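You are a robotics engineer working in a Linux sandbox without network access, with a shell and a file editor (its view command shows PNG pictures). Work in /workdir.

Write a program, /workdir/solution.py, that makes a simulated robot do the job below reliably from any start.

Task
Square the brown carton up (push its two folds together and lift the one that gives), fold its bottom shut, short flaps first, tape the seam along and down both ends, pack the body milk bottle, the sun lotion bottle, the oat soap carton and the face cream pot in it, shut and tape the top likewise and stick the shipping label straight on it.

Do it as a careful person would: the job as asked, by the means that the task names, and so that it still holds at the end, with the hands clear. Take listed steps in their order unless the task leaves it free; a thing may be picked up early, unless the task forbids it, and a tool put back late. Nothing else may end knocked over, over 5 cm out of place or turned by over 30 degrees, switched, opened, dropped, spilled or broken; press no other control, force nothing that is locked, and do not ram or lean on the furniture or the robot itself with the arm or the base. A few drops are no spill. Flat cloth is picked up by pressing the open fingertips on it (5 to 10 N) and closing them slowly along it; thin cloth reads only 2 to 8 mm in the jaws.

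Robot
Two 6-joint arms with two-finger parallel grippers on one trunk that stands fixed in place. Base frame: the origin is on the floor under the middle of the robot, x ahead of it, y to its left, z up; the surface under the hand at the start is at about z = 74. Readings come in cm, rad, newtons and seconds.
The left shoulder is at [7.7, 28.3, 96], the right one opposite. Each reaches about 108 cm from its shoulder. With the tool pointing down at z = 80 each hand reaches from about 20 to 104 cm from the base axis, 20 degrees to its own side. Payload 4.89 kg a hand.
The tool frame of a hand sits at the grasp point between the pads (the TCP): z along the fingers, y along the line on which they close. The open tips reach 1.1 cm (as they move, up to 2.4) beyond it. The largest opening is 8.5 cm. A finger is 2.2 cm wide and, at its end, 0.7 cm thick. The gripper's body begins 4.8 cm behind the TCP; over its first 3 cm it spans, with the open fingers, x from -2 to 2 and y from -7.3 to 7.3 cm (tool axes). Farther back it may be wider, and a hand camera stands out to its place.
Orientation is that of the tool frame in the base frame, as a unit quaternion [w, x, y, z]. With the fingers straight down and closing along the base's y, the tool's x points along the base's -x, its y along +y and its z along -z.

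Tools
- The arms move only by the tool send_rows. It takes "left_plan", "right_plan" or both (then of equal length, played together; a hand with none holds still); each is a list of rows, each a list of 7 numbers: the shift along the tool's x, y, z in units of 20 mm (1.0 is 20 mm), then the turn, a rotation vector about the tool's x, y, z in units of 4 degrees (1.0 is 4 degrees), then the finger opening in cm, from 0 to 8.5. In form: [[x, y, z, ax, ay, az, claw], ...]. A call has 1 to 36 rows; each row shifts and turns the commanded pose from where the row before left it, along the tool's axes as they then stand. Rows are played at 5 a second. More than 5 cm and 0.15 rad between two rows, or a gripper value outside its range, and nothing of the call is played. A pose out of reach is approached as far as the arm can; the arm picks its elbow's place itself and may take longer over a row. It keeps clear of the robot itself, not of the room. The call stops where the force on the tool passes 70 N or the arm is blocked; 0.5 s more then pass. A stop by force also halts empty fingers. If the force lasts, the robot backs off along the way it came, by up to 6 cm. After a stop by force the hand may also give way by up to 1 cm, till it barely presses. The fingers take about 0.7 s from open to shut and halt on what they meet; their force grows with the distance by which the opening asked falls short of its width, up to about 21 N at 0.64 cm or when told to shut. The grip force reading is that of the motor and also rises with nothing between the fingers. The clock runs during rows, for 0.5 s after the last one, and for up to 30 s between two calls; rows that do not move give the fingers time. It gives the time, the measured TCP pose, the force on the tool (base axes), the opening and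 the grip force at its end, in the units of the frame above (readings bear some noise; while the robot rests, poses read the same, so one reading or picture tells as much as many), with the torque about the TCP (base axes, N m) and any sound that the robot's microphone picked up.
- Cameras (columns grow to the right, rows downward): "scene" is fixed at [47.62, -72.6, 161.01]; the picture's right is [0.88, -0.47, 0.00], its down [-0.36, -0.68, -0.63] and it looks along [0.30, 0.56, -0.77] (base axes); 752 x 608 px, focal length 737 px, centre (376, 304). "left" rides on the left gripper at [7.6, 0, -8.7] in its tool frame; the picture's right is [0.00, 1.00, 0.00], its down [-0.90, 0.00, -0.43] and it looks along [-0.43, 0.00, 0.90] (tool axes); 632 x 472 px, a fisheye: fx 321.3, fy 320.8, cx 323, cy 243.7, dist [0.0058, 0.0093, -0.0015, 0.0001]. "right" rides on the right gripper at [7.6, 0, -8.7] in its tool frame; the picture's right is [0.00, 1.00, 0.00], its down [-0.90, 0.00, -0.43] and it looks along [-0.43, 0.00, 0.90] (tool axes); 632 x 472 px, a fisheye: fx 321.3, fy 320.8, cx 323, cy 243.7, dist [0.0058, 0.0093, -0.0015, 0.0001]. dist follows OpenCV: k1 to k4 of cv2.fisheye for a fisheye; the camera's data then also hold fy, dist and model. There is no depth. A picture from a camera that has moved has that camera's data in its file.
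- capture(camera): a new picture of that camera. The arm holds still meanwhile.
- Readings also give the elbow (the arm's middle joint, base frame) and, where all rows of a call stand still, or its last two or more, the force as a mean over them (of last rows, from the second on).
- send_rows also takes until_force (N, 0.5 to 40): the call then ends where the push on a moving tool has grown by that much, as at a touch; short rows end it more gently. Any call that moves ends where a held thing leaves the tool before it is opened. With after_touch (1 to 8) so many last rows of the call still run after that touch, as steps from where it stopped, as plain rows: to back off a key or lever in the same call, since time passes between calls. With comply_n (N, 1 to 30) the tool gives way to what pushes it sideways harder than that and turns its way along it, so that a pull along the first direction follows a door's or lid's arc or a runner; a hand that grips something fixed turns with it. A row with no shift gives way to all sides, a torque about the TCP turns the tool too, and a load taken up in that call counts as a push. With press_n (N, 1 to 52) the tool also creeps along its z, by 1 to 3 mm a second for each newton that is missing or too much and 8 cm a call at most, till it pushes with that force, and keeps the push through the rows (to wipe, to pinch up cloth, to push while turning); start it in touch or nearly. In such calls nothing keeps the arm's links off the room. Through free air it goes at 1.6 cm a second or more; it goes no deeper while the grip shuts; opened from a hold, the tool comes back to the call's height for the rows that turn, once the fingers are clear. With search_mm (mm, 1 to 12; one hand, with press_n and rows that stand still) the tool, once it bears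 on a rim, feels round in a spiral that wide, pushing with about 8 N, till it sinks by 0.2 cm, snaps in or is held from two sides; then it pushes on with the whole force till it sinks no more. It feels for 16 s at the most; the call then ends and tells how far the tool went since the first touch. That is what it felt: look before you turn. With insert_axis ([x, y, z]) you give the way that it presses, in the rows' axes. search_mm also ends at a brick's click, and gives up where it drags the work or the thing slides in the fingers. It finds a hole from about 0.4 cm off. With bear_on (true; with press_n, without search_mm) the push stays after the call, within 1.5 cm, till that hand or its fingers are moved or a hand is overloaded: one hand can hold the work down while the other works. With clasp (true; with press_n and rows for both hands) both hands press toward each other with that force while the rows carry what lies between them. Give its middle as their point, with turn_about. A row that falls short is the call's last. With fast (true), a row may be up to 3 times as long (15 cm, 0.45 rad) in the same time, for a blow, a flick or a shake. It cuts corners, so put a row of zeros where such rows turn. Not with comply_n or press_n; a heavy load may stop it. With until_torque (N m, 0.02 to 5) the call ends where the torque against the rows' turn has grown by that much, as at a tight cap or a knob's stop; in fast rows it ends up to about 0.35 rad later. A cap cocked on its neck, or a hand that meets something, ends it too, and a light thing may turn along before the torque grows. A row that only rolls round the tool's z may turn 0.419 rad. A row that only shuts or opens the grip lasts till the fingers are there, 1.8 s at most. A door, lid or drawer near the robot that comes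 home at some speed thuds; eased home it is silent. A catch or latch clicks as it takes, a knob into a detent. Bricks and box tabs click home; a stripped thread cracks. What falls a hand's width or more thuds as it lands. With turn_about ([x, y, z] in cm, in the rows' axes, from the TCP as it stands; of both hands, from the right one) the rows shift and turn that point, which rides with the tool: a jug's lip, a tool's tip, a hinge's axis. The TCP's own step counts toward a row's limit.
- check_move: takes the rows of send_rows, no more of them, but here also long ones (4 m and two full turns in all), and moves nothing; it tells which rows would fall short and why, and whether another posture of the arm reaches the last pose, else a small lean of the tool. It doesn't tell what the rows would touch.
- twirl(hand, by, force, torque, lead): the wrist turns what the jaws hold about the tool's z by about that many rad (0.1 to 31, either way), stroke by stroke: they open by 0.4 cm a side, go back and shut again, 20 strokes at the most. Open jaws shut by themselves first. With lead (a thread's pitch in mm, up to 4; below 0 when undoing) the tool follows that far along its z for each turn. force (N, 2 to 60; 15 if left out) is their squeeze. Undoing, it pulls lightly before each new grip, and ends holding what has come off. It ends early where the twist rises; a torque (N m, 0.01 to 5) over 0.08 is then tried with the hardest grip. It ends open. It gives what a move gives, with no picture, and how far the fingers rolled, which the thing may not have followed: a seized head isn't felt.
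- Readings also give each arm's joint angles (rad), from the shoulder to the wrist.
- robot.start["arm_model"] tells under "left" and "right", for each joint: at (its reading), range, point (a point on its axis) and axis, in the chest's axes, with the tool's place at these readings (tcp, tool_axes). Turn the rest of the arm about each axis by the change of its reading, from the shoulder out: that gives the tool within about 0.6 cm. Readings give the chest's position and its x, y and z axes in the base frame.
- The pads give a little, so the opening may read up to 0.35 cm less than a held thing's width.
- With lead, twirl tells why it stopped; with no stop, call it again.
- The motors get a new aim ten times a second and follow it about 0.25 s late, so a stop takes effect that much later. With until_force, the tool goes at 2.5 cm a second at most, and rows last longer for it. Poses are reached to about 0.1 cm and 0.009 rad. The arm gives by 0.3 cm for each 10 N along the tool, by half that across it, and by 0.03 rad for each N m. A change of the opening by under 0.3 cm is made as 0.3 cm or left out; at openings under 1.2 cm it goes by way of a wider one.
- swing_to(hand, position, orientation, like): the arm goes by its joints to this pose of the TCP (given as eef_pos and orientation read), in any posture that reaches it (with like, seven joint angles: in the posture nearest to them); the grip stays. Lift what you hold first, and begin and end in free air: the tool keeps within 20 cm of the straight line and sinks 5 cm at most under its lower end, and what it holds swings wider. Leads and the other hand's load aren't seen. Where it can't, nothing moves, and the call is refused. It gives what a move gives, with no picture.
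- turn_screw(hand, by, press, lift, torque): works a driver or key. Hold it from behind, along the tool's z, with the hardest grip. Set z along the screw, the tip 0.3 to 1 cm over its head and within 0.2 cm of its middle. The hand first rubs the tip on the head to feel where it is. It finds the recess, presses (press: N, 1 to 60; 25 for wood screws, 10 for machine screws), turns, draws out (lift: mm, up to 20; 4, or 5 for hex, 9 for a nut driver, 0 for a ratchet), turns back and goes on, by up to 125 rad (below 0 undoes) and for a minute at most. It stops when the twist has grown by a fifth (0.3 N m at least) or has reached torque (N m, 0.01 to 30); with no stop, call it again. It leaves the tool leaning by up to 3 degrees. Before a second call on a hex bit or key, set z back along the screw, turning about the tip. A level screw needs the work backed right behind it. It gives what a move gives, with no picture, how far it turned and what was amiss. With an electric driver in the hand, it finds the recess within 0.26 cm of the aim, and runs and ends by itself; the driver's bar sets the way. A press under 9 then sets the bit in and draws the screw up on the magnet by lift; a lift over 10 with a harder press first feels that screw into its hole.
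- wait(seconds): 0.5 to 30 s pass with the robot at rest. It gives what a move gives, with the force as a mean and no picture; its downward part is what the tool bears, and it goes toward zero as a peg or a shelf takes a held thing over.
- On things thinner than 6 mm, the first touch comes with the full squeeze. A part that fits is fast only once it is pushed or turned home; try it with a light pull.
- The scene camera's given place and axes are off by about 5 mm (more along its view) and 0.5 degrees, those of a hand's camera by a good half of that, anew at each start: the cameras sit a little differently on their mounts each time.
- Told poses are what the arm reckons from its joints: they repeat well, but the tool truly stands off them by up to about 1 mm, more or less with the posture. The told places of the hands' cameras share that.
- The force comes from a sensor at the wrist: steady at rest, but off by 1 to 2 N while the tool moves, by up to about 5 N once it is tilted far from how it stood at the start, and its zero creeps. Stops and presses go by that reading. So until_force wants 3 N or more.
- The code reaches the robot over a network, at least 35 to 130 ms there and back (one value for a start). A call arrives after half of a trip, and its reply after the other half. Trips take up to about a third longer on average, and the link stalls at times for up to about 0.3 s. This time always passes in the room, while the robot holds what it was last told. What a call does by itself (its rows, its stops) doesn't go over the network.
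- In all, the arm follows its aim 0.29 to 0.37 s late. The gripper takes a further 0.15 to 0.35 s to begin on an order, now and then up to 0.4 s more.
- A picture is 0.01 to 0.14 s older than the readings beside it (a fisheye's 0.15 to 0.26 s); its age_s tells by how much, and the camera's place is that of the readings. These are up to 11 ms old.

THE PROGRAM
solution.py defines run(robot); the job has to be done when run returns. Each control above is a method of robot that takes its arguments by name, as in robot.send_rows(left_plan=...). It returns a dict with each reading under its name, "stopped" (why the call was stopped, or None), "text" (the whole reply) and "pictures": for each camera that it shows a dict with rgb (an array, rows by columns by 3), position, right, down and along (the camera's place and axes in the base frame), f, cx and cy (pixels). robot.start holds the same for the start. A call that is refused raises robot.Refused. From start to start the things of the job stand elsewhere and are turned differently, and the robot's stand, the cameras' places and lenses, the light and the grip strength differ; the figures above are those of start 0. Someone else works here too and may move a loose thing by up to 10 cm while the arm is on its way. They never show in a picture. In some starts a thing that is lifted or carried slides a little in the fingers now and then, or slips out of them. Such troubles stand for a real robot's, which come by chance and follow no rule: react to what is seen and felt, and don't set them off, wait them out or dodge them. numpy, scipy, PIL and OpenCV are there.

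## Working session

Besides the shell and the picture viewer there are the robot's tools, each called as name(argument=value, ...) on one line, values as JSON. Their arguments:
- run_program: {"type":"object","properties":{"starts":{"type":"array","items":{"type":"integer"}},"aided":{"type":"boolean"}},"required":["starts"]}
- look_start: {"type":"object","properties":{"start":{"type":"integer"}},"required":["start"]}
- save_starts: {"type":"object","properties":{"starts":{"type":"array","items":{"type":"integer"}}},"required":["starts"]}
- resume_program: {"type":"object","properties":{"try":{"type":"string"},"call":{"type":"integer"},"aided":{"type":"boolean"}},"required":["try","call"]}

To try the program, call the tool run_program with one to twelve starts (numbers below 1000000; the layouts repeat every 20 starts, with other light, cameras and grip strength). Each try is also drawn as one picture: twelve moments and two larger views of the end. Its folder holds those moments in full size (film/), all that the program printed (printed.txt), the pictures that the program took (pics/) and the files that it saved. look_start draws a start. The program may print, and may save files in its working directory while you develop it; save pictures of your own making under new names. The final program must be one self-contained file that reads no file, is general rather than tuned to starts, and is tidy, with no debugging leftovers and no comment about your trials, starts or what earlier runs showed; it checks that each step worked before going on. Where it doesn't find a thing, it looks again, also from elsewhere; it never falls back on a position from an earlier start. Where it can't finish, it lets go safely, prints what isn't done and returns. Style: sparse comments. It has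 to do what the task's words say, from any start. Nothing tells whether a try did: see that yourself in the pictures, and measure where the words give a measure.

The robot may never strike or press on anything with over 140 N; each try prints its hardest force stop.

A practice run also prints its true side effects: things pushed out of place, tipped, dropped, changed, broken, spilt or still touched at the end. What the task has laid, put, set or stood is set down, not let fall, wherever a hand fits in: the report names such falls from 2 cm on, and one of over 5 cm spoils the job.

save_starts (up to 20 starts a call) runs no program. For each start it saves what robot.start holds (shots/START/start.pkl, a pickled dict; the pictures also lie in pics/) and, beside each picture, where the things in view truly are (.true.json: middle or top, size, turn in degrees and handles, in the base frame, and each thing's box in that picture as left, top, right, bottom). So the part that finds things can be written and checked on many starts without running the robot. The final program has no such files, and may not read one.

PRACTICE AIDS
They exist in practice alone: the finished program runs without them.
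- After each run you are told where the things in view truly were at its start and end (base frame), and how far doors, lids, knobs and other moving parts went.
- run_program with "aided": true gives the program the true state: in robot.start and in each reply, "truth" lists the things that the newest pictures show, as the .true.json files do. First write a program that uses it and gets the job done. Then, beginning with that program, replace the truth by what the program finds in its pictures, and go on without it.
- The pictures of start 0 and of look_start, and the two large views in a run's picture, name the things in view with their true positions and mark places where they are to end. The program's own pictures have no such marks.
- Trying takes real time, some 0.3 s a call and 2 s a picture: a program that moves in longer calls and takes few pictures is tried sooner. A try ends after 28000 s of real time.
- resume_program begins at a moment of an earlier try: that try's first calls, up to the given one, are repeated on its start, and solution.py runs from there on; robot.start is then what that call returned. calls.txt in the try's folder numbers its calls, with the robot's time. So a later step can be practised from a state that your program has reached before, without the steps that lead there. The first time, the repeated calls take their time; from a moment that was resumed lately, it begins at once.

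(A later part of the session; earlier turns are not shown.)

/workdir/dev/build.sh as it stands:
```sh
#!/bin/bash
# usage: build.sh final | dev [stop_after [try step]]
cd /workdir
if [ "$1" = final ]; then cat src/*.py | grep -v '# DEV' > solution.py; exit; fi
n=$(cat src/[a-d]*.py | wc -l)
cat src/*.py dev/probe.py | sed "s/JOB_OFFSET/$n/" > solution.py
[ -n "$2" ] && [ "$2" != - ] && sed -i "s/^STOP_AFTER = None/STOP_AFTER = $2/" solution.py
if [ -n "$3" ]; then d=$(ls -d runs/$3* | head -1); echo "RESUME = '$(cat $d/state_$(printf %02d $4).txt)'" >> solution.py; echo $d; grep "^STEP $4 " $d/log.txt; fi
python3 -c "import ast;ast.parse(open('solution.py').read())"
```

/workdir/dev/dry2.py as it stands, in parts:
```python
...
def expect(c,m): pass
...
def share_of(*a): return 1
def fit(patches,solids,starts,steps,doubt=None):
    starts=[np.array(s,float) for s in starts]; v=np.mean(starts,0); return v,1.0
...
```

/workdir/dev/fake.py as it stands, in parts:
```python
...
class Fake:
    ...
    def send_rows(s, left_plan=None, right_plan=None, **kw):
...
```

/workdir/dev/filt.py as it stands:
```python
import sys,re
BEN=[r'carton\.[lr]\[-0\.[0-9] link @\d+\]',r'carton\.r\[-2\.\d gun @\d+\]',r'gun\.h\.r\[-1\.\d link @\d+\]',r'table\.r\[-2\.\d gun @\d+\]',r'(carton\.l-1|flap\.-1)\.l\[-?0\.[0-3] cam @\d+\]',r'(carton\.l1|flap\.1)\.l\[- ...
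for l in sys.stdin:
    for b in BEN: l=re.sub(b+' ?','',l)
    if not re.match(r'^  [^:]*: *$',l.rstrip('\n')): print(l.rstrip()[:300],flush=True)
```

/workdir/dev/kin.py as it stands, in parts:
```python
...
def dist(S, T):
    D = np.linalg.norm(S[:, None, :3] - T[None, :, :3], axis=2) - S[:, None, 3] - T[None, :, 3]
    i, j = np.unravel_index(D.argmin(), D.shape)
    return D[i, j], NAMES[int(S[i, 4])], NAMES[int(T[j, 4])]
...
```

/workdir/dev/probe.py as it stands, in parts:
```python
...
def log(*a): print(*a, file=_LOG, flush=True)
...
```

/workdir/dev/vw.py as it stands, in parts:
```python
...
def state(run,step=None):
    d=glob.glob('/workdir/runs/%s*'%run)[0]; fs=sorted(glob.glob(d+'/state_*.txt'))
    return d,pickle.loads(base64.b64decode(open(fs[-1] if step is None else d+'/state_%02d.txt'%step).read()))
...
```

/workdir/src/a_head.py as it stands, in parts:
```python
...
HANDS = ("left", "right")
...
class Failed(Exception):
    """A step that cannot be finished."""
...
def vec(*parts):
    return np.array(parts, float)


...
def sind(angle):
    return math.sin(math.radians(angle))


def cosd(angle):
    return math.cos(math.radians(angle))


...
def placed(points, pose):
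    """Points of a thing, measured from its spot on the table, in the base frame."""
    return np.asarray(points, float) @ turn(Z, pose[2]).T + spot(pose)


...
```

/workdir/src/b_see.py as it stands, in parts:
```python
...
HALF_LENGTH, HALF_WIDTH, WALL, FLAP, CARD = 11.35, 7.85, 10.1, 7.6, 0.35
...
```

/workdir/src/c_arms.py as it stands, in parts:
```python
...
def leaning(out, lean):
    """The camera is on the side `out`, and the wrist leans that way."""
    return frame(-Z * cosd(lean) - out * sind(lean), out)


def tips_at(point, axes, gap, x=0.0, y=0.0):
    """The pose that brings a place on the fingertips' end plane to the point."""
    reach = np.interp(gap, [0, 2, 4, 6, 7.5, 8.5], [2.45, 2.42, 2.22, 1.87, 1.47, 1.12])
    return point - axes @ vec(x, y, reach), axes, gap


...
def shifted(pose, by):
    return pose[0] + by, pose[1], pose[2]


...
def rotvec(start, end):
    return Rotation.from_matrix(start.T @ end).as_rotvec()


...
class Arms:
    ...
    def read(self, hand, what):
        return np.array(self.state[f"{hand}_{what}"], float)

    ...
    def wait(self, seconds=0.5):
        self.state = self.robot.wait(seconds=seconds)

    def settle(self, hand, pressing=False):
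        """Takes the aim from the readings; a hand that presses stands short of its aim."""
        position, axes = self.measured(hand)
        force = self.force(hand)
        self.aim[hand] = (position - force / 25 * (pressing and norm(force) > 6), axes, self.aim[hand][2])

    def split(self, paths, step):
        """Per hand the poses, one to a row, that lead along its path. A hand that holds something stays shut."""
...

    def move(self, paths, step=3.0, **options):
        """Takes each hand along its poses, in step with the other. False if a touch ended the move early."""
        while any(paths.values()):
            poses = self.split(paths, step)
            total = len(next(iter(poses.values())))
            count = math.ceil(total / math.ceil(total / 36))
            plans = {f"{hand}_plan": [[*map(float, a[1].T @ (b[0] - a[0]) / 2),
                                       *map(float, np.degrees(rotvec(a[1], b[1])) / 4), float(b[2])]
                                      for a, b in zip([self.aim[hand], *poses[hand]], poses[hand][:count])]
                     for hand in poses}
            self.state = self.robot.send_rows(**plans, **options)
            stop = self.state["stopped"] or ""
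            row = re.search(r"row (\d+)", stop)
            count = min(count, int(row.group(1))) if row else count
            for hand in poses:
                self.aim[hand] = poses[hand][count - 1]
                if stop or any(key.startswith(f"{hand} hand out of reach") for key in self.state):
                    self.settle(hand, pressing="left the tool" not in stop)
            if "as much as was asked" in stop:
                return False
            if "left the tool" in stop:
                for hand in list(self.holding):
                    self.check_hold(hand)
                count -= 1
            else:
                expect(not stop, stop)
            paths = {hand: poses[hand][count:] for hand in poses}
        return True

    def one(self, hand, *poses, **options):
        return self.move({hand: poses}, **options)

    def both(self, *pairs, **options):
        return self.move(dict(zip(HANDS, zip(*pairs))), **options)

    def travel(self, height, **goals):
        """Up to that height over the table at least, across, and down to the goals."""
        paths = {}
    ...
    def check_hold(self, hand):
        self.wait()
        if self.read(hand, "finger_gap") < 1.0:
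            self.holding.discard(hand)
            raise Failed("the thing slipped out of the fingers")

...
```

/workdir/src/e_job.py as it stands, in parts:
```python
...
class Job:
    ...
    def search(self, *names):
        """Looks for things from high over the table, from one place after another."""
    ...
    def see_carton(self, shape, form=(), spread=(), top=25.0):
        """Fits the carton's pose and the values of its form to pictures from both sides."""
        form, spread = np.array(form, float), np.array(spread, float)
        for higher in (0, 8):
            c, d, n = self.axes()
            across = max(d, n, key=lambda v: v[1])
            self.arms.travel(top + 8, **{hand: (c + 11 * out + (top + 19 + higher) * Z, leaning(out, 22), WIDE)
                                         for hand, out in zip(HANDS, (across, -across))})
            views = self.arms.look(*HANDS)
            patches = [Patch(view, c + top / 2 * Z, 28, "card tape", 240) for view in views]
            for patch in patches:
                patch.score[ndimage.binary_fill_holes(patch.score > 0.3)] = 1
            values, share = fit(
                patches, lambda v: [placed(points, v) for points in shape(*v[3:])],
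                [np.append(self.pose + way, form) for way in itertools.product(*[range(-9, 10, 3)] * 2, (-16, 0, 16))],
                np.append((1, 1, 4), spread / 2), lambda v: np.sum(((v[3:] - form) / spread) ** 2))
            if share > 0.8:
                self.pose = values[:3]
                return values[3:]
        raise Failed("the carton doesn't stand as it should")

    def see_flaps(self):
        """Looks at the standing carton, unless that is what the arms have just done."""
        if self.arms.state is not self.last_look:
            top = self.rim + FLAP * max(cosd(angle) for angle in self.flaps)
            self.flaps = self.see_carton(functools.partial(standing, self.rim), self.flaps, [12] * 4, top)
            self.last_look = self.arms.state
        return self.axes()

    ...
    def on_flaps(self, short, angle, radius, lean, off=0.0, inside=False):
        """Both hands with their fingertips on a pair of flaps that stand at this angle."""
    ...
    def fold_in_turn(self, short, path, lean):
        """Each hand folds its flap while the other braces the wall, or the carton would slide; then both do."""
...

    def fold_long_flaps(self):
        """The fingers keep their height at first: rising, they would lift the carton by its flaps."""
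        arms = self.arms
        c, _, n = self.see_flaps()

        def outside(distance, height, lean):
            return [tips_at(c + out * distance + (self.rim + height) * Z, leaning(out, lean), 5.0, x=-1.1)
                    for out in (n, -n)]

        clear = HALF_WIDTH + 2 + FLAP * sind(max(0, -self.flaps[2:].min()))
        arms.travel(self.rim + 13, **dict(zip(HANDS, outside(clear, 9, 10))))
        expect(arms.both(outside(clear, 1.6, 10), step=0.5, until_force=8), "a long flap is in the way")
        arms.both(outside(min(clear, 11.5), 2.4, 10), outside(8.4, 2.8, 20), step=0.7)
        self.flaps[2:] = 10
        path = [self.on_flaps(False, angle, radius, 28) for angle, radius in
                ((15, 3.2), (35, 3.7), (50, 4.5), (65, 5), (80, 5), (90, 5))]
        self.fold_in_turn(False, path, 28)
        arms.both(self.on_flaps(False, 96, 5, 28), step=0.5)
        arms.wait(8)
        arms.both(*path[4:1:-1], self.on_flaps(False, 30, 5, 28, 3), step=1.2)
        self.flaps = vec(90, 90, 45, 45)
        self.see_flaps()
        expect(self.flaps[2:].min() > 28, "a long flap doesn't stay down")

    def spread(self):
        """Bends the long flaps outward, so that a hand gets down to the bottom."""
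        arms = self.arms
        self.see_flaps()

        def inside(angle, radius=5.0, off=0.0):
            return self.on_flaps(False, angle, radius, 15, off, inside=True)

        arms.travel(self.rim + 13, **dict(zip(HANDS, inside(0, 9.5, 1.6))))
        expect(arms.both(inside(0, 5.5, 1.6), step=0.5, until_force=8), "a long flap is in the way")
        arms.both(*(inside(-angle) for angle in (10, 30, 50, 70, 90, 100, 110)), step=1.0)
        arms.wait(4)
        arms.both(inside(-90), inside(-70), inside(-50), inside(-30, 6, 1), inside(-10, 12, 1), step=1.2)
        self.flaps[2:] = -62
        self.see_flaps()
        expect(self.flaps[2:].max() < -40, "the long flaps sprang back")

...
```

```bash
cd /workdir; grep -nE "fold_(long|short)" runs/037_start9/log.txt | cut -c1-200 | sed 's/C([^)]*)//' | head -24;  grep -nE "fold_long" runs/037_start3/log.txt | cut -c1-200 | sed 's/C([^)]*)//' | tail -8; grep -nE "fold_long|fold_in" runs/040_start7/log.txt | cut -c1-200 | sed 's/C([^)]*)//' | tail -15 | head -6
```

```text
56:  #53 109s fold_short_flaps:293 l(45.1 5.2 103.3) F(0.7 -0.5 0.7) g0.0 r(73.2 -5.1 103.4) F(0.0 -0.1 0.5) g0.0 -20/90 mid(59.05 -0.20 86.60) W90 
57:  #54 111s fold_short_flaps:294 l(45.0 5.2 98.4) F(0.7 -0.4 0.4) g0.0 r(73.4 -5.2 98.4) F(0.0 0.2 0.7) g0.0 -20/90 mid(59.05 -0.20 86.60) W90 
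58:  #55 115s fold_short_flaps:295 l(52.6 2.4 94.3) F(-1.8 1.9 5.2) g0.0 r(65.7 -2.4 94.4) F(1.3 -1.0 4.6) g0.0 -21/90 mid(58.45 0.00 86.60) W90 Lb85 Rb82 
59:  #56 118s fold_short_flaps:296 l(51.6 2.8 90.6) F(2.0 -0.1 4.5) g0.0 r(66.8 -2.7 90.6) F(-2.8 2.0 3.9) g0.0 -21/90 mid(58.45 0.00 86.60) W90 Lb138 Rb155 
60:  #57 132s fold_short_flaps:297 wait l(51.6 2.8 90.6) F(2.0 -0.4 3.8) g0.0 r(66.8 -2.7 90.6) F(-2.7 1.8 3.6) g0.0 -21/90 mid(58.45 0.00 86.60) W90 Lb138 Rb155 
61:  #58 135s fold_short_flaps:298 l(52.4 2.5 97.4) F(0.8 -0.3 0.3) g0.0 r(66.0 -2.5 97.4) F(-1.0 0.9 -0.1) g0.0 -21/90 mid(58.55 0.00 86.60) W90 Lb84 Rb94 
62:  #59 136s fold_short_flaps:299 l(51.8 2.7 105.4) F(0.4 0.5 0.4) g0.0 r(66.5 -2.7 105.4) F(-0.7 -0.3 0.2) g0.0 -21/90 mid(58.55 0.00 86.60) W90 Lb84 Rb94 
66:  #64 144s fold_long_flaps:311 l(62.7 11.0 102.5) F(0.5 -0.8 0.3) g5.0 r(54.8 -10.4 102.5) F(0.4 0.4 0.2) g5.0 -21/90 mid(58.55 0.00 86.60) W90 Lb84 Rb94 
67:  #65 146s fold_long_flaps:312 l(62.7 11.0 95.2) F(1.0 -0.4 0.1) g5.0 r(54.8 -10.4 95.1) F(0.6 1.3 0.0) g5.0 -21/90 mid(58.55 0.00 86.60) W90 Lb84 Rb94 
68:  #66 148s fold_long_flaps:313 l(62.2 9.7 96.1) F(0.3 0.3 0.1) g5.0 r(55.2 -9.2 96.0) F(-0.6 0.4 -0.5) g5.0 -21/90 mid(58.55 0.00 86.60) W90 Lb84 Rb94 
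69:  #67 150s fold_long_flaps:316 l(61.7 8.1 97.2) F(1.4 1.7 4.0) g5.1 r(55.9 -7.4 96.9) F(-1.6 -1.2 -1.6) g5.0 -20/91 mid(58.75 0.70 86.80) W89 Fb15 Bb26 Lb84 Rb94 Bt2 ['stopped in r
70:  #68 152s fold_long_flaps:322 l(62.7 11.0 96.5) F(0.5 -0.3 -0.2) g5.0 r(54.8 -10.4 96.7) F(-0.7 0.6 -0.1) g5.0 -20/90 mid(58.65 0.45 86.60) W89 Fb10 Bb14 Lb84 Rb94 Bt2 
71:FAILED #68 fold_long_flaps:323: the long flaps catch on the short ones
79:  #77 166s fold_short_flaps:293 l(44.8 5.7 103.2) F(0.9 0.0 0.6) g0.0 r(73.0 -4.3 103.4) F(-0.2 -0.5 0.1) g0.0 -20/90 mid(58.65 0.45 86.60) W89 Fb10 Bb14 Lb84 Rb94 Bt2 
80:  #78 169s fold_short_flaps:294 l(44.5 5.7 98.3) F(0.7 0.0 1.1) g0.0 r(73.2 -4.3 98.5) F(-0.9 0.5 0.5) g0.0 -20/90 mid(58.65 0.45 86.60) W89 Fb10 Bb14 Lb84 Rb94 Bt2 
81:  #79 172s fold_short_flaps:295 l(52.3 2.9 94.1) F(0.0 0.4 1.3) g0.0 r(65.4 -1.6 94.2) F(-0.3 -0.6 0.3) g0.0 -20/90 mid(58.65 0.45 86.60) W89 Fb10 Bb14 Lb88 Rb94 Bt2 
82:  #80 175s fold_short_flaps:296 l(51.2 3.3 90.5) F(2.2 -0.2 3.8) g0.0 r(66.5 -2.0 90.5) F(-1.9 1.0 1.8) g0.0 -20/90 mid(58.65 0.55 86.60) W88 Fb10 Bb9 Lb146 Rb149 Bt2 
83:  #81 190s fold_short_flaps:297 wait l(51.2 3.3 90.4) F(2.4 -0.3 3.6) g0.0 -20/90 mid(58.65 0.55 86.60) W88 Fb10 Bb9 Lb146 Rb149 Bt2 
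84:  #82 192s fold_short_flaps:298 l(52.0 3.1 97.3) F(1.1 -0.2 0.5) g0.0 r(65.7 -1.7 97.4) F(0.4 -0.2 -0.7) g0.0 -20/90 mid(58.65 0.65 86.60) W88 Fb10 Bb9 Lb88 Rb94 Bt2 
85:  #83 193s fold_short_flaps:299 l(51.3 3.4 105.3) F(1.2 0.2 0.5) g0.0 r(66.3 -2.0 105.4) F(-0.2 0.9 -0.6) g0.0 -20/90 mid(58.65 0.65 86.60) W88 Fb10 Bb9 Lb88 Rb94 Bt2 
89:  #88 201s fold_long_flaps:311 l(62.7 11.5 102.5) F(0.3 0.2 0.8) g5.0 r(54.9 -9.6 102.5) F(-0.1 0.4 0.3) g5.0 -20/90 mid(58.65 0.65 86.60) W88 Fb10 Bb9 Lb88 Rb94 Bt2 
90:  #89 203s fold_long_flaps:312 l(62.7 11.5 95.1) F(1.0 -0.1 0.2) g5.0 r(54.9 -9.6 95.2) F(-0.6 0.1 -0.3) g5.0 -20/90 mid(58.65 0.65 86.60) W88 Fb10 Bb9 Lb88 Rb94 Bt2 
91:  #90 205s fold_long_flaps:313 l(62.4 10.4 96.1) F(0.3 0.3 -0.3) g5.0 r(55.3 -8.5 96.2) F(-0.1 0.1 0.1) g5.0 -20/90 mid(58.65 0.65 86.60) W88 Fb10 Bb9 Lb88 Rb94 Bt2 
92:  #91 208s fold_long_flaps:316 l(60.8 6.1 96.8) F(2.6 4.1 2.6) g5.0 r(57.0 -4.4 96.9) F(-2.2 -4.6 1.9) g5.0 -20/90 mid(59.65 3.20 86.60) W88 Fb25 Bb60 Lb88 Rb94 Bt4 
91:  #91 190s fold_long_flaps:320 l(62.4 18.8 99.8) F(-0.5 1.0 -2.0) g5.0 r(56.1 1.0 99.7) F(0.9 0.5 -0.6) g5.0 -19/90 mid(59.70 11.10 86.60) W88 Fb53 Bb53 Lb89 Rb88 Bt2 
312:  #300 584s fold_long_flaps:311 l(65.2 27.3 95.1) F(0.2 0.4 -0.2) g5.0 r(52.7 -6.7 95.2) F(0.5 -0.5 -0.1) g5.0 159/90 mid(59.00 10.35 79.20) Fb90 Bb90 Ft-61 Bt-60 Lt89 Rt89 
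313:  #301 586s fold_long_flaps:312 l(65.2 27.3 87.8) F(0.4 0.4 0.0) g5.0 r(52.7 -6.8 87.9) F(0.7 0.0 -0.5) g5.0 159/90 mid(59.00 10.35 79.20) Fb90 Bb90 Ft-61 Bt-60 Lt89 Rt89 
314:  #302 590s fold_long_flaps:313 l(62.7 20.5 89.4) F(4.9 20.0 14.0) g5.1 r(55.3 0.3 89.4) F(-7.5 -18.6 14.5) g5.0 160/90 mid(59.05 10.40 79.20) W88 Fb90 Bb90 Ft-19 Bt-18 Lt89 Rt89 
315:  #303 593s fold_long_flaps:316 l(60.8 15.5 89.5) F(1.7 4.2 -0.2) g5.0 r(57.0 5.1 89.4) F(-0.1 -4.3 -0.1) g5.0 160/90 mid(59.05 10.50 79.20) W88 Fb90 Bb90 Ft48 Bt50 Lt89 Rt89 
316:  #304 595s fold_long_flaps:318 l(60.2 13.7 86.8) F(1.2 5.1 7.8) g5.1 r(57.7 6.9 86.8) F(-1.4 -4.9 7.7) g5.1 160/90 mid(59.05 10.50 79.20) W88 Fb90 Bb90 Ft90 Bt90 Lt90 Rt90 
317:  #305 603s fold_long_flaps:319 wait l(60.2 13.7 86.8) F(1.1 5.3 7.8) g5.1 r(57.7 6.9 86.8) F(-1.4 -4.8 7.9) g5.1 160/90 mid(59.05 10.50 79.20) W88 Fb90 Bb90 Ft90 Bt90 Lt90 Rt90 
318:  #306 606s fold_long_flaps:320 l(62.1 19.1 92.4) F(0.0 0.8 -1.8) g5.0 r(55.7 1.5 92.4) F(1.0 0.0 -1.2) g5.0 160/90 mid(59.05 10.50 79.20) W88 Fb90 Bb90 Ft47 Bt47 Lt89 Rt89 
385:  #360 738s fold_long_flaps:340 l(66.4 17.1 95.2) F(0.6 0.1 1.1) g5.0 r(53.2 -16.6 95.1) F(-0.5 -0.4 0.7) g5.0 158/90 mid(59.75 0.35 79.20) W88 Fb90 Bb90 Ft-61 Bt-61 Lt89 Rt89 
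386:  #361 741s fold_long_flaps:341 l(66.3 17.1 87.7) F(0.3 -1.0 1.0) g5.0 r(53.2 -16.6 87.7) F(-0.9 -0.4 1.0) g5.0 158/90 mid(59.75 0.35 79.20) W88 Fb90 Bb90 Ft-61 Bt-61 Lt89 Rt89 
387:  #362 744s fold_long_flaps:342 l(63.8 10.3 89.3) F(6.1 15.7 16.6) g5.0 r(55.9 -9.7 89.4) F(-10.5 -17.7 18.4) g5.1 159/90 mid(59.80 0.30 79.20) W88 Fb90 Bb90 Ft-19 Bt-19 Lt89 Rt89
388:  #363 747s fold_in_turn:303 l(63.5 9.8 85.2) F(3.3 11.1 2.6) g5.0 159/90 mid(60.00 0.70 79.20) W88 Bb90 Rb90 Ft-20 Bt-24 Lt89 Rt89 
389:  #364 752s fold_in_turn:304 r(58.4 -3.3 87.1) F(-3.1 -5.3 6.8) g5.1 159/90 mid(59.90 0.45 79.20) W88 Fb90 Bb90 Ft86 Bt-24 Lt90 Rt89 
390:  #365 754s fold_in_turn:305 r(55.8 -10.0 89.2) F(-2.1 0.4 0.3) g5.0 159/90 mid(59.80 0.35 79.20) W88 Bb90 Rb90 Ft33 Bt-25 Lt89 Rt89 
```

```bash
cd /workdir; grep -n "def spheres" -A32 dev/kin.py; ls runs/040_start16/film | tr '\n' ' '
```

```text
41:    def spheres(s, q, gap=0.0):
42-        p, R, P, A = s.fk(q)
43-        S = []
44-        def cap(a, b, r, name):
45-            n = max(2, int(np.linalg.norm(b - a) / (0.7 * r)) + 1)
46-            for t in np.linspace(0, 1, n): S.append((*(a + (b - a) * t), r, name))
47-        inw = P[1] - P[0]; inw[2] = 0; inw /= np.linalg.norm(inw)
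48-        cap(P[0] - [0, 0, 16], P[0] + [0, 0, 2], 6.2, 0); cap(P[0], P[1] + inw * 2, 6.2, 0)
49-        cap(P[1], P[2] + inw * 13.1, 5.5, 1); cap(P[2] + inw * 15, P[2], 6.0, 2)
50-        cap(P[2], P[3], 4.3, 3); cap(P[3] - inw * 2, P[4], 4.1, 4)
51-        w3 = p - R[:, 2] * 24.2
52-        u = (w3 - P[4]) / np.linalg.norm(w3 - P[4])
53-        cap(P[4] - u * 2, w3, 4.1, 5)
54-        cap(w3 - R[:, 2] * 4, p - R[:, 2] * 12, 3.9, 6)
55-        T = lambda x, y, h: p + R @ np.array([x, y, -h])
56-        cap(T(-4.2, 0, 9.3), T(-4.2, 0, 11), 2.0, 7); cap(T(8.1, -0.7, 9.8), T(8.1, 0.7, 9.8), 2.0, 8); cap(T(4, 0, 12), T(7, 0, 10.5), 0.9, 8)
57-        cap(T(0, -1, 7), T(0, 1, 7), 2.3, 9)
58-        tl = np.interp(gap, [0, 2, 4, 6, 7.5, 8.5], [2.45, 2.42, 2.22, 1.87, 1.47, 1.12])
59-        for sg in (-1, 1):
60-            for x in (-0.6, 0.6): cap(T(x, sg * (gap / 2 + 0.4), 0.5 - tl), T(x, sg * (gap / 2 + 0.6), 3.8 - tl), 0.55, 10)
61-            cap(T(0, sg * (gap / 2 + 1.0), 4.6 - tl), T(0, sg * (gap / 2 + 2.1), 5.3 - tl), 1.3, 9)
62-            cap(T(0, sg * (gap / 2 + 2.1), 5.3 - tl), T(0, sg * (5.2 + gap * 0.08), 6.8 + gap * 0.24), 1.3, 9)
63-        return np.array(S)
64-NAMES = 'base upper elbow fore w1 w2 body box cam link finger gun'.split()
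65-ARM = {h: Arm(h) for h in ('left', 'right')}
66-def dist(S, T):
67-    D = np.linalg.norm(S[:, None, :3] - T[None, :, :3], axis=2) - S[:, None, 3] - T[None, :, 3]
68-    i, j = np.unravel_index(D.argmin(), D.shape)
69-    return D[i, j], NAMES[int(S[i, 4])], NAMES[int(T[j, 4])]
70-def self_dist(S):
71-    a = dist(S[S[:, 4] >= 6], S[S[:, 4] <= 3]); b = dist(S[(S[:, 4] >= 4) & (S[:, 4] <= 5)], S[S[:, 4] <= 1])
72-    return min(a, b)
73-def box_dist(S, c, R, half):
00_0s.png 01_42s.png 02_66s.png 03_103s.png 04_136s.png 05_193s.png 06_261s.png 07_370s.png 08_460s.png 09_632s.png 10_754s.png 11_862s.png 
```

```bash
cd /workdir; grep -hE "GUN|FIT.*see_roller" runs/040_*/log.txt | cut -c1-62 | paste - - | awk '{print $4,$5,$7,"|",$(NF-4),$(NF-2),$(NF-1),$NF}' | column -c 200; n=$(grep -n "FAILED" runs/040_start7/log.txt | head -1 | cut -d: -f1); sed -n "$((n-24)),$((n+8))p" runs/040_start7/log.txt | sed 's/C([^)]*)//; s/Fb90 Bb90//' | cut -c1-190
```

```text
  #117 268s roll:429 r(66.1 -2.7 113.5) F(-4.2 0.6 7.7) g2.2 -19/90 mid(58.70 -0.05 86.60) W87  Lb90 
  #118 269s bear:436 wait l(50.4 2.6 93.7) F(-1.1 0.1 16.3) g7.1 r(66.1 -2.7 113.5) F(-4.0 0.0 8.0) g2.2 -19/90 mid(58.70 -0.05 86.60) W87  Lb90 
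  #119 270s roll:429 r(66.1 -2.7 113.6) F(-3.6 0.7 3.0) g2.2 -19/90 mid(58.70 -0.05 86.60) W87  Lb90 
  #120 271s bear:436 wait l(50.4 2.6 93.7) F(-1.4 0.1 16.5) g7.1 r(66.1 -2.7 113.6) F(-3.6 0.5 3.1) g2.2 -19/90 mid(58.70 -0.05 86.60) W87  Lb90 
STOP #121 274s roll:429 of 10 rows: None heard rip, rip
  #121 274s roll:429 r(59.2 -0.3 113.3) F(-4.8 0.2 2.1) g2.2 -19/90 mid(58.70 -0.05 86.60) W87  Lb90 ['heard:rip, rip']
STOP #122 275s lay_tape:455 of 23 rows: stopped in row 3 (left hand): the held thing left the tool; the commanded pose is now the measured one heard None
  #123 276s lay_tape:455 wait r(59.3 -0.2 113.4) F(-5.8 0.1 -3.6) g2.2 -19/90 mid(58.70 -0.05 86.60) W87  Lb90 
  #124 281s lay_tape:455 l(61.8 5.9 96.7) F(-0.5 0.2 0.4) g5.0 -19/90 mid(58.70 -0.05 86.60) W87  Lb90 
  #125 284s lay_tape:457 l(61.9 5.9 94.2) F(-2.9 0.1 22.1) g5.1 -19/90 mid(58.70 0.00 86.60) W87  Lb90 Bt2 
STOP #126 285s roll:429 of 30 rows: stopped in row 2 (left hand): the held thing left the tool; the commanded pose is now the measured one heard None
  #127 286s roll:429 wait l(62.0 5.9 94.2) F(-0.2 0.1 3.8) g4.9 r(58.2 0.1 113.2) F(-5.7 0.5 -2.4) g2.2 -19/90 mid(58.70 0.00 86.60) W87  Lb90 Bt2 
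STOP #128 292s roll:429 of 29 rows: None heard rip, rip, rip, rip
  #128 292s roll:429 r(35.1 8.0 107.0) F(-7.8 0.1 -0.7) g2.2 -19/90 mid(58.70 0.00 86.60) W87  Lb90 Bt2 ['heard:rip, rip, rip, rip']
  #129 295s roll:429 r(31.1 9.5 103.6) F(-8.5 1.3 -5.8) g2.2 -19/90 mid(58.70 0.00 86.60) W87  Lb90 Bt2 
  #130 296s lay_tape:460 wait l(62.0 5.9 94.2) F(0.0 -0.7 4.0) g4.9 r(31.1 9.5 103.6) F(-8.4 1.1 -5.9) g2.2 -19/90 mid(58.70 0.00 86.60) W87  Lb90 Bt2 
  #131 298s roll:429 r(32.8 8.8 103.2) F(-11.1 1.6 -5.5) g2.2 -14/90 mid(59.80 -0.25 86.60) W87  Lb90 
  #132 299s bear:436 wait l(62.0 5.9 94.2) F(0.9 -0.8 3.7) g4.9 r(32.7 8.8 103.2) F(-10.6 1.4 -5.8) g2.2 -14/90 mid(59.80 -0.25 86.60) W87  Lb90 
  #133 300s roll:429 r(33.0 8.7 103.2) F(-11.6 1.4 -5.8) g2.2 -13/90 mid(60.05 -0.30 86.60) W87  Lb90 
  #134 301s bear:436 wait l(62.0 5.9 94.2) F(1.1 -0.9 3.6) g4.9 r(33.0 8.7 103.2) F(-11.5 1.4 -6.1) g2.2 -13/90 mid(60.10 -0.30 86.60) W87  Lb90 
  #135 302s roll:429 r(33.3 8.7 103.2) F(-12.2 1.3 -5.2) g2.2 -12/90 mid(60.30 -0.35 86.60) W87  Lb90 
  #136 303s bear:436 wait l(62.0 5.9 94.2) F(1.3 -0.9 3.5) g4.9 r(33.3 8.7 103.2) F(-12.0 1.4 -5.4) g2.2 -12/90 mid(60.30 -0.35 86.60) W87  Lb90 
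  #137 304s roll:429 r(33.6 8.5 103.2) F(-11.8 1.5 -5.8) g2.2 -11/90 mid(60.65 -0.45 86.60) W87  Lb90 
  #138 304s bear:436 wait l(62.0 5.9 94.2) F(1.2 -1.1 3.7) g4.9 r(33.6 8.5 103.2) F(-11.3 1.6 -6.0) g2.2 -11/90 mid(60.65 -0.45 86.60) W87  Lb90 
FAILED #138 bear:441: the roller doesn't bear on the carton
  #139 306s let_go:70 l(61.9 5.9 94.0) F(-0.6 -0.6 2.0) g6.4 -11/90 mid(60.85 -0.45 86.60) W87  Lb90 
  #140 308s let_go:72 l(62.3 6.8 106.8) F(-0.3 0.1 -0.2) g6.4 -11/90 mid(60.85 -0.45 86.60) W87  Lb90 
  #141 309s let_go:72 r(33.6 8.6 111.2) F(-8.1 1.3 -6.9) g2.2 -11/90 mid(60.90 -0.45 86.60) W87  Lb90 
STOP #142 314s put_back:80 of 23 rows: None heard snap
  #142 314s put_back:80 r(56.6 -36.5 81.8) F(-2.8 -0.7 -4.2) g2.2 -11/90 mid(60.90 -0.45 86.60) W87  Lb90 ['heard:snap']
  #143 317s put_back:81 r(56.6 -36.5 76.8) F(-3.2 -1.2 1.1) g2.2 -11/90 mid(60.90 -0.45 86.60) W87  Lb90 
  #144 320s put_back:82 r(56.6 -36.5 76.8) F(-3.1 -0.5 -0.7) g5.0 -11/90 mid(60.90 -0.45 86.60) W87  Lb90 
  #145 321s put_back:83 r(56.5 -36.5 86.8) F(-2.7 -0.6 -0.7) g5.0 -11/90 mid(60.90 -0.45 86.60) W87  Lb90 bash: column: command not found
```

```bash
cd /workdir; python3 - <<'EOF'
p='src/c_arms.py'; s=open(p).read()
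old=s[s.index('    def move(self, paths'):s.index('    def one(self')]
new='''    def move(self, paths, step=3.0, **options):
        """Takes each hand along its poses, in step with the other. False if a touch ended the move early."""
        for _ in range(12):
            poses = self.split(paths, step)
            total = len(next(iter(poses.values())))
            count = math.ceil(total / math.ceil(total / 36))
            plans = {f"{hand}_plan": [[*map(float, a[1].T @ (b[0] - a[0]) / 2),
                                       *map(float, np.degrees(rotvec(a[1], b[1])) / 4), float(b[2])]
                                      for a, b in zip([self.aim[hand], *poses[hand]], poses[hand][:count])]
                     for hand in poses}
            self.state = self.robot.send_rows(**plans, **options)
            stop = self.state["stopped"] or ""
            row = re.search(r"row (\\d+)", stop)
            count = min(count, int(row.group(1))) if row else count
            for hand in poses:
                self.aim[hand] = poses[hand][count - 1]
                if any(key.startswith(f"{hand} hand out of reach") for key in self.state):
                    self.settle(hand)
            if "left the tool" in stop:
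                # The end of a mere press is told so too. Either way both hands have gone slack.
                poses = {hand: poses.get(hand, [self.aim[hand]] * total) for hand in HANDS}
                count -= 1
                for hand in HANDS:
                    self.settle(hand)
                for hand in list(self.holding):
                    self.check_hold(hand)
            elif stop:
                for hand in poses:
                    self.settle(hand, pressing=True)
                expect("as much as was asked" in stop, stop)
                return False
            if count == total:
                return True
            paths = {hand: poses[hand][count:] for hand in poses}
        raise Failed("the arm keeps stopping")

'''
s=s.replace(old,new); open(p,'w').write(s)

p='src/e_job.py'; s=open(p).read()
old=s[s.index('    def fold_long_flaps(self):'):s.index('    def spread(self):')]
new='''    def fold_long_flaps(self):
        arms = self.arms
        c, _, n = self.see_flaps()

        def at_edges(angle, off=0.0):
            """The fingers' flat sides against the flaps' free edges, which would catch under the linkage above."""
            return [tips_at(c + out * (HALF_WIDTH - FLAP * sind(angle) + off) + (self.rim + FLAP * cosd(angle)) * Z
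                            + 1.8 * leaning(out, 15)[:, 2], leaning(out, 15), 5.0, x=-1.1) for out in (n, -n)]

        widest = min(0.0, self.flaps[2:].min())
        beside = at_edges(widest, 2.0)
        arms.travel(self.rim + 13, **{hand: shifted(pose, 4 * Z) for hand, pose in zip(HANDS, beside)})
        expect(arms.both(beside, step=0.5, until_force=8), "a long flap is in the way")
        path = [self.on_flaps(False, angle, radius, 28) for angle, radius in
                ((15, 3.2), (35, 3.7), (50, 4.5), (65, 5), (80, 5), (90, 5))]
        if widest < -12:
            arms.both(*(at_edges(angle) for angle in np.linspace(widest, -5, 6)), step=0.8)
            expect(arms.both(self.on_flaps(False, 10, 5.5, 20), self.on_flaps(False, 30, 5.2, 28), *path[2:],
                             step=0.5, until_force=20), "a flap catches")
        else:
            self.fold_in_turn(False, path, 28)
        self.flaps = vec(90, 90, 45, 45)
        arms.both(self.on_flaps(False, 96, 5, 28), step=0.5)
        arms.wait(8)
        arms.both(*path[4:1:-1], self.on_flaps(False, 30, 5, 28, 3), step=1.2)
        self.see_flaps()
        expect(self.flaps[2:].min() > 28, "a long flap doesn't stay down")

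'''
s=s.replace(old,new)
old=s[s.index('            values, share = fit(\n                patches, lambda v'):s.index('            if share > 0.8:')]
new='''            starts = [np.append(self.pose + way, form)
                      for way in itertools.product(range(-9, 10, 3), range(-9, 10, 3), (-16, 0, 16))]
            for _ in range(2):
                values, share = fit(patches, lambda v: [placed(points, v) for points in shape(*v[3:])], starts,
                                    np.append((1, 1, 4), spread / 2),
                                    lambda v: 2 * np.log1p(((v[3:] - form) / spread) ** 2).sum())
                starts = [values + np.append((0, 0, 0), spread * way)
                          for way in itertools.product((0, -3, 3), repeat=len(form))]
'''
s=s.replace(old,new)
open(p,'w').write(s)
EOF
sed -i "s/^def fit(patches,solids,starts,steps,doubt=None):/def fit(patches,solids,starts,steps,doubt=None):\n    who=sys._getframe(1)\n    if who.f_code.co_name=='see_carton': return np.append(who.f_locals['self'].pose,who.f_locals['form']),1.0/" dev/dry2.py
(OMP_NUM_THREADS=1 python3 dev/dry2.py 0 8 10 17| python3 dev/filt.py) 2>&1 | tail -50; grep -hE "GUN|FIT.*see_roller" runs/040_*/log.txt | cut -c1-62 | paste - - | awk '{printf "%s %s %s | %s %s %s;  ", $4,$5,$7,$(NF-4),$(NF-2),$NF} NR%3==0{print ""}'
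```

```text
0 edge 52 place [63.5  0. ] t=824
  square the carton up: gun.r[0.1 link @172]
8 edge 36 place [59.  0.] t=809
  tape the top: board.r[2.2 gun @437]
10 edge 56 place [68.2  0. ] t=807
17 edge 46 place [59.  3.] t=848
(12.19 20.10) 0.83 | 12.3 (-20.31 -0.22);  (12.20 20.05) 0.81 | 12.1 (-20.32 -0.25);  (12.33 20.30) 0.82 | 11.8 (-20.46 -0.21);  
(12.21 20.33) 0.85 | 12.1 (-20.47 -0.24);  (10.09 20.47) 0.93 | 10.7 (-20.59 -0.31);  (9.99 20.46) 0.92 | 10.9 (-20.59 -0.30);  
(10.09 20.19) 0.92 | 10.8 (-20.32 -0.26);  (10.49 20.19) 0.92 | 11.1 (-20.34 -0.25);  (10.75 19.96) 0.92 | 10.9 (-20.30 -0.26);  
(10.61 19.92) 0.91 | 10.9 (-20.24 -0.30);  (9.50 20.40) 0.85 | 10.4 (-20.59 -0.37);  (9.62 20.45) 0.86 | 10.1 (-20.54 -0.38);  
(9.79 20.39) 0.85 | 9.9 (-20.58 -0.32);  (9.72 20.34) 0.86 | 10.5 (-20.56 -0.36);  (9.20 20.30) 0.93 | 9.9 (-20.30 -0.30);  
(8.06 20.05) 0.75 | 9.5 (-20.36 -0.41);  (7.07 20.86) 0.69 | 7.7 (-20.61 -0.19);  (7.23 20.32) 0.76 | 7.5 (-20.53 -0.18);  
(6.85 20.98) 0.69 | 8.0 (-20.56 -0.23);  (2.68 20.14) 0.80 | 3.1 (-20.43 -0.03);  (2.86 20.10) 0.81 | 2.9 (-20.34 -0.07);  
```

```bash
cd /workdir; cat > dev/moved.py <<'EOF'
import sys,glob,re,math
for d in sorted(sum((glob.glob('/workdir/runs/%s*'%a) for a in sys.argv[1:]),[])):
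    last={}; out=[]
    try: L=open(d+'/log.txt').read().splitlines()
    except: continue
    for l in L:
        m=re.match(r'SEE #(\d+) (\S+) ([a-z ]+): (.*) share (\S+) true \(([^)]*)\)(?: err\(([^)]*)\))?',l)
        if m:
            n,w,name,p,sh,t,e=m.groups(); t=list(map(float,t.split()))
            if name in last and math.dist(t[:2],last[name][:2])>1.2 and not w.startswith('pack') and 'carton' not in name.replace('soap carton',''): out.append('#%s %s %s moved %.1f'%(n,w,name,math.dist(t[:2],last[name][:2])))
            last[name]=t
            if p=='None': out.append('#%s %s %s unseen'%(n,w,name))
            if e:
                e=list(map(float,e.split()))
                if math.hypot(*e[:2])>1.0 or abs((e[2]+90)%180-90)>4: out.append('#%s %s %s err %s'%(n,w,name,e))
        if l.startswith('FAILED'): out.append(l[:110])
        if 'heard' in l and re.search(r'heard (?!None|rip|snap)',l) and l.startswith('STOP'): out.append(l[:40]+l[-30:])
    print(d.split('/')[-1], '; '.join(out))
EOF
python3 dev/moved.py 03 04 | cut -c1-500; dev/build.sh dev
```

```text
030_start8 
031_start8 
032_start8 FAILED #98 see_roller:393: the tape gun has turned in the fingers; FAILED #125 see_roller:393: the tape gun has turned in the fingers; FAILED #152 see_roller:393: the tape gun has turned in the fingers; FAILED #179 see_roller:393: the tape gun has turned in the fingers
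033_start8 FAILED #98 see_roller:393: the tape gun has turned in the fingers; FAILED #125 see_roller:393: the tape gun has turned in the fingers; FAILED #152 see_roller:393: the tape gun has turned in the fingers; FAILED #179 see_roller:393: the tape gun has turned in the fingers
034_start8 #113 search:97 tape gun moved 3.2; #113 search:97 tape gun unseen; #117 search:97 tape gun unseen; #139 search:97 tape gun unseen; #143 search:97 tape gun unseen; #165 search:97 tape gun unseen; #169 search:97 tape gun unseen
035_start8 #187 take:488 body milk bottle err [-2.7, -0.05, -178.81]; #190 take:488 body milk bottle unseen; #196 take:488 body milk bottle err [-1.75, 0.01, -178.62]; #199 take:488 body milk bottle unseen; #215 pack:525 body milk bottle unseen; FAILED #215 pack:526: I don't see the body milk bottle in the carton; #222 find:109 body milk bottle unseen; #232 take:488 body milk bottle unseen; #235 find:109 body milk bottle unseen; #242 find:109 body milk bottle unseen; #253 find:109 body milk bott
036_start8 FAILED #195 pack:521: the body milk bottle doesn't go in; #205 find:109 body milk bottle moved 2.4; FAILED #216 pack:521: the body milk bottle doesn't go in; FAILED #237 pack:521: the body milk bottle doesn't go in; FAILED #258 pack:521: the body milk bottle doesn't go in
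037_start3 #4 search:97 tape gun unseen; #4 search:97 label err [-0.12, 0.09, 5.92]; #12 search:97 tape gun unseen; #24 search:97 tape gun unseen
037_start9 FAILED #68 fold_long_flaps:323: the long flaps catch on the short ones
038_start0 #4 search:97 label err [1.9, 0.02, -179.27]; FAILED #115 bear:431: the roller doesn't bear on the carton; FAILED #165 bear:431: the roller doesn't bear on the carton; FAILED #215 bear:431: the roller doesn't bear on the carton; FAILED #265 bear:431: the roller doesn't bear on the carton
038_start10 FAILED #115 bear:431: the roller doesn't bear on the carton; FAILED #126 tape:471: the long flaps stand too steep to be held down; FAILED #134 tape:471: the long flaps stand too steep to be held down; FAILED #142 tape:471: the long flaps stand too steep to be held down
038_start11 FAILED #125 bear:431: the roller doesn't bear on the carton; FAILED #170 bear:431: the roller doesn't bear on the carton; FAILED #210 bear:431: the roller doesn't bear on the carton; FAILED #223 tape:476: the flaps don't lie flat under the fingers
038_start16 FAILED #127 bear:431: the roller doesn't bear on the carton; FAILED #138 tape:471: the long flaps stand too steep to be held down; FAILED #146 tape:471: the long flaps stand too steep to be held down; FAILED #154 tape:471: the long flaps stand too steep to be held down
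039_start0 #4 search:99 label err [4.73, -2.21, 83.36]; FAILED #133 bear:439: the roller doesn't bear on the carton; FAILED #180 bear:439: the roller doesn't bear on the carton; FAILED #224 bear:439: the roller doesn't bear on the carton; FAILED #268 bear:439: the roller doesn't bear on the carton
039_start10 
039_start11 FAILED #256 pack:541: the oat soap carton doesn't go in; FAILED #284 pack:541: the oat soap carton doesn't go in
039_start16 FAILED #141 bear:439: the roller doesn't bear on the carton; FAILED #185 bear:439: the roller doesn't bear on the carton; FAILED #231 bear:439: the roller doesn't bear on the carton; FAILED #278 bear:439: the roller doesn't bear on the carton
040_start0 #4 search:99 label err [1.9, 0.05, 179.44]; #272 take:510 face cream pot moved 5.8
040_start14 
040_start16 FAILED #326 fold_in_turn:303: stopped in row 8 (left hand): the force on the tool passed its limit at 76 N (th; FAILED #344 fold_in_turn:303: stopped in row 6 (right hand): the force on the tool passed its limit at 80 N (t; FAILED #372 fold_long_flaps:352: a long flap doesn't stay down
040_start17 
040_start5 FAILED #301 fold_in_turn:303: stopped in row 8 (left hand): the force on the tool passed its limit at 75 N (th; FAILED #311 fold_long_flaps:341: a long flap is in the way; FAILED #321 fold_long_flaps:341: a long flap is in the way; FAILED #331 fold_long_flaps:341: a long flap is in the way
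040_start7 #4 search:99 label err [1.38, -0.14, -0.16]; FAILED #138 bear:441: the roller doesn't bear on the carton
```

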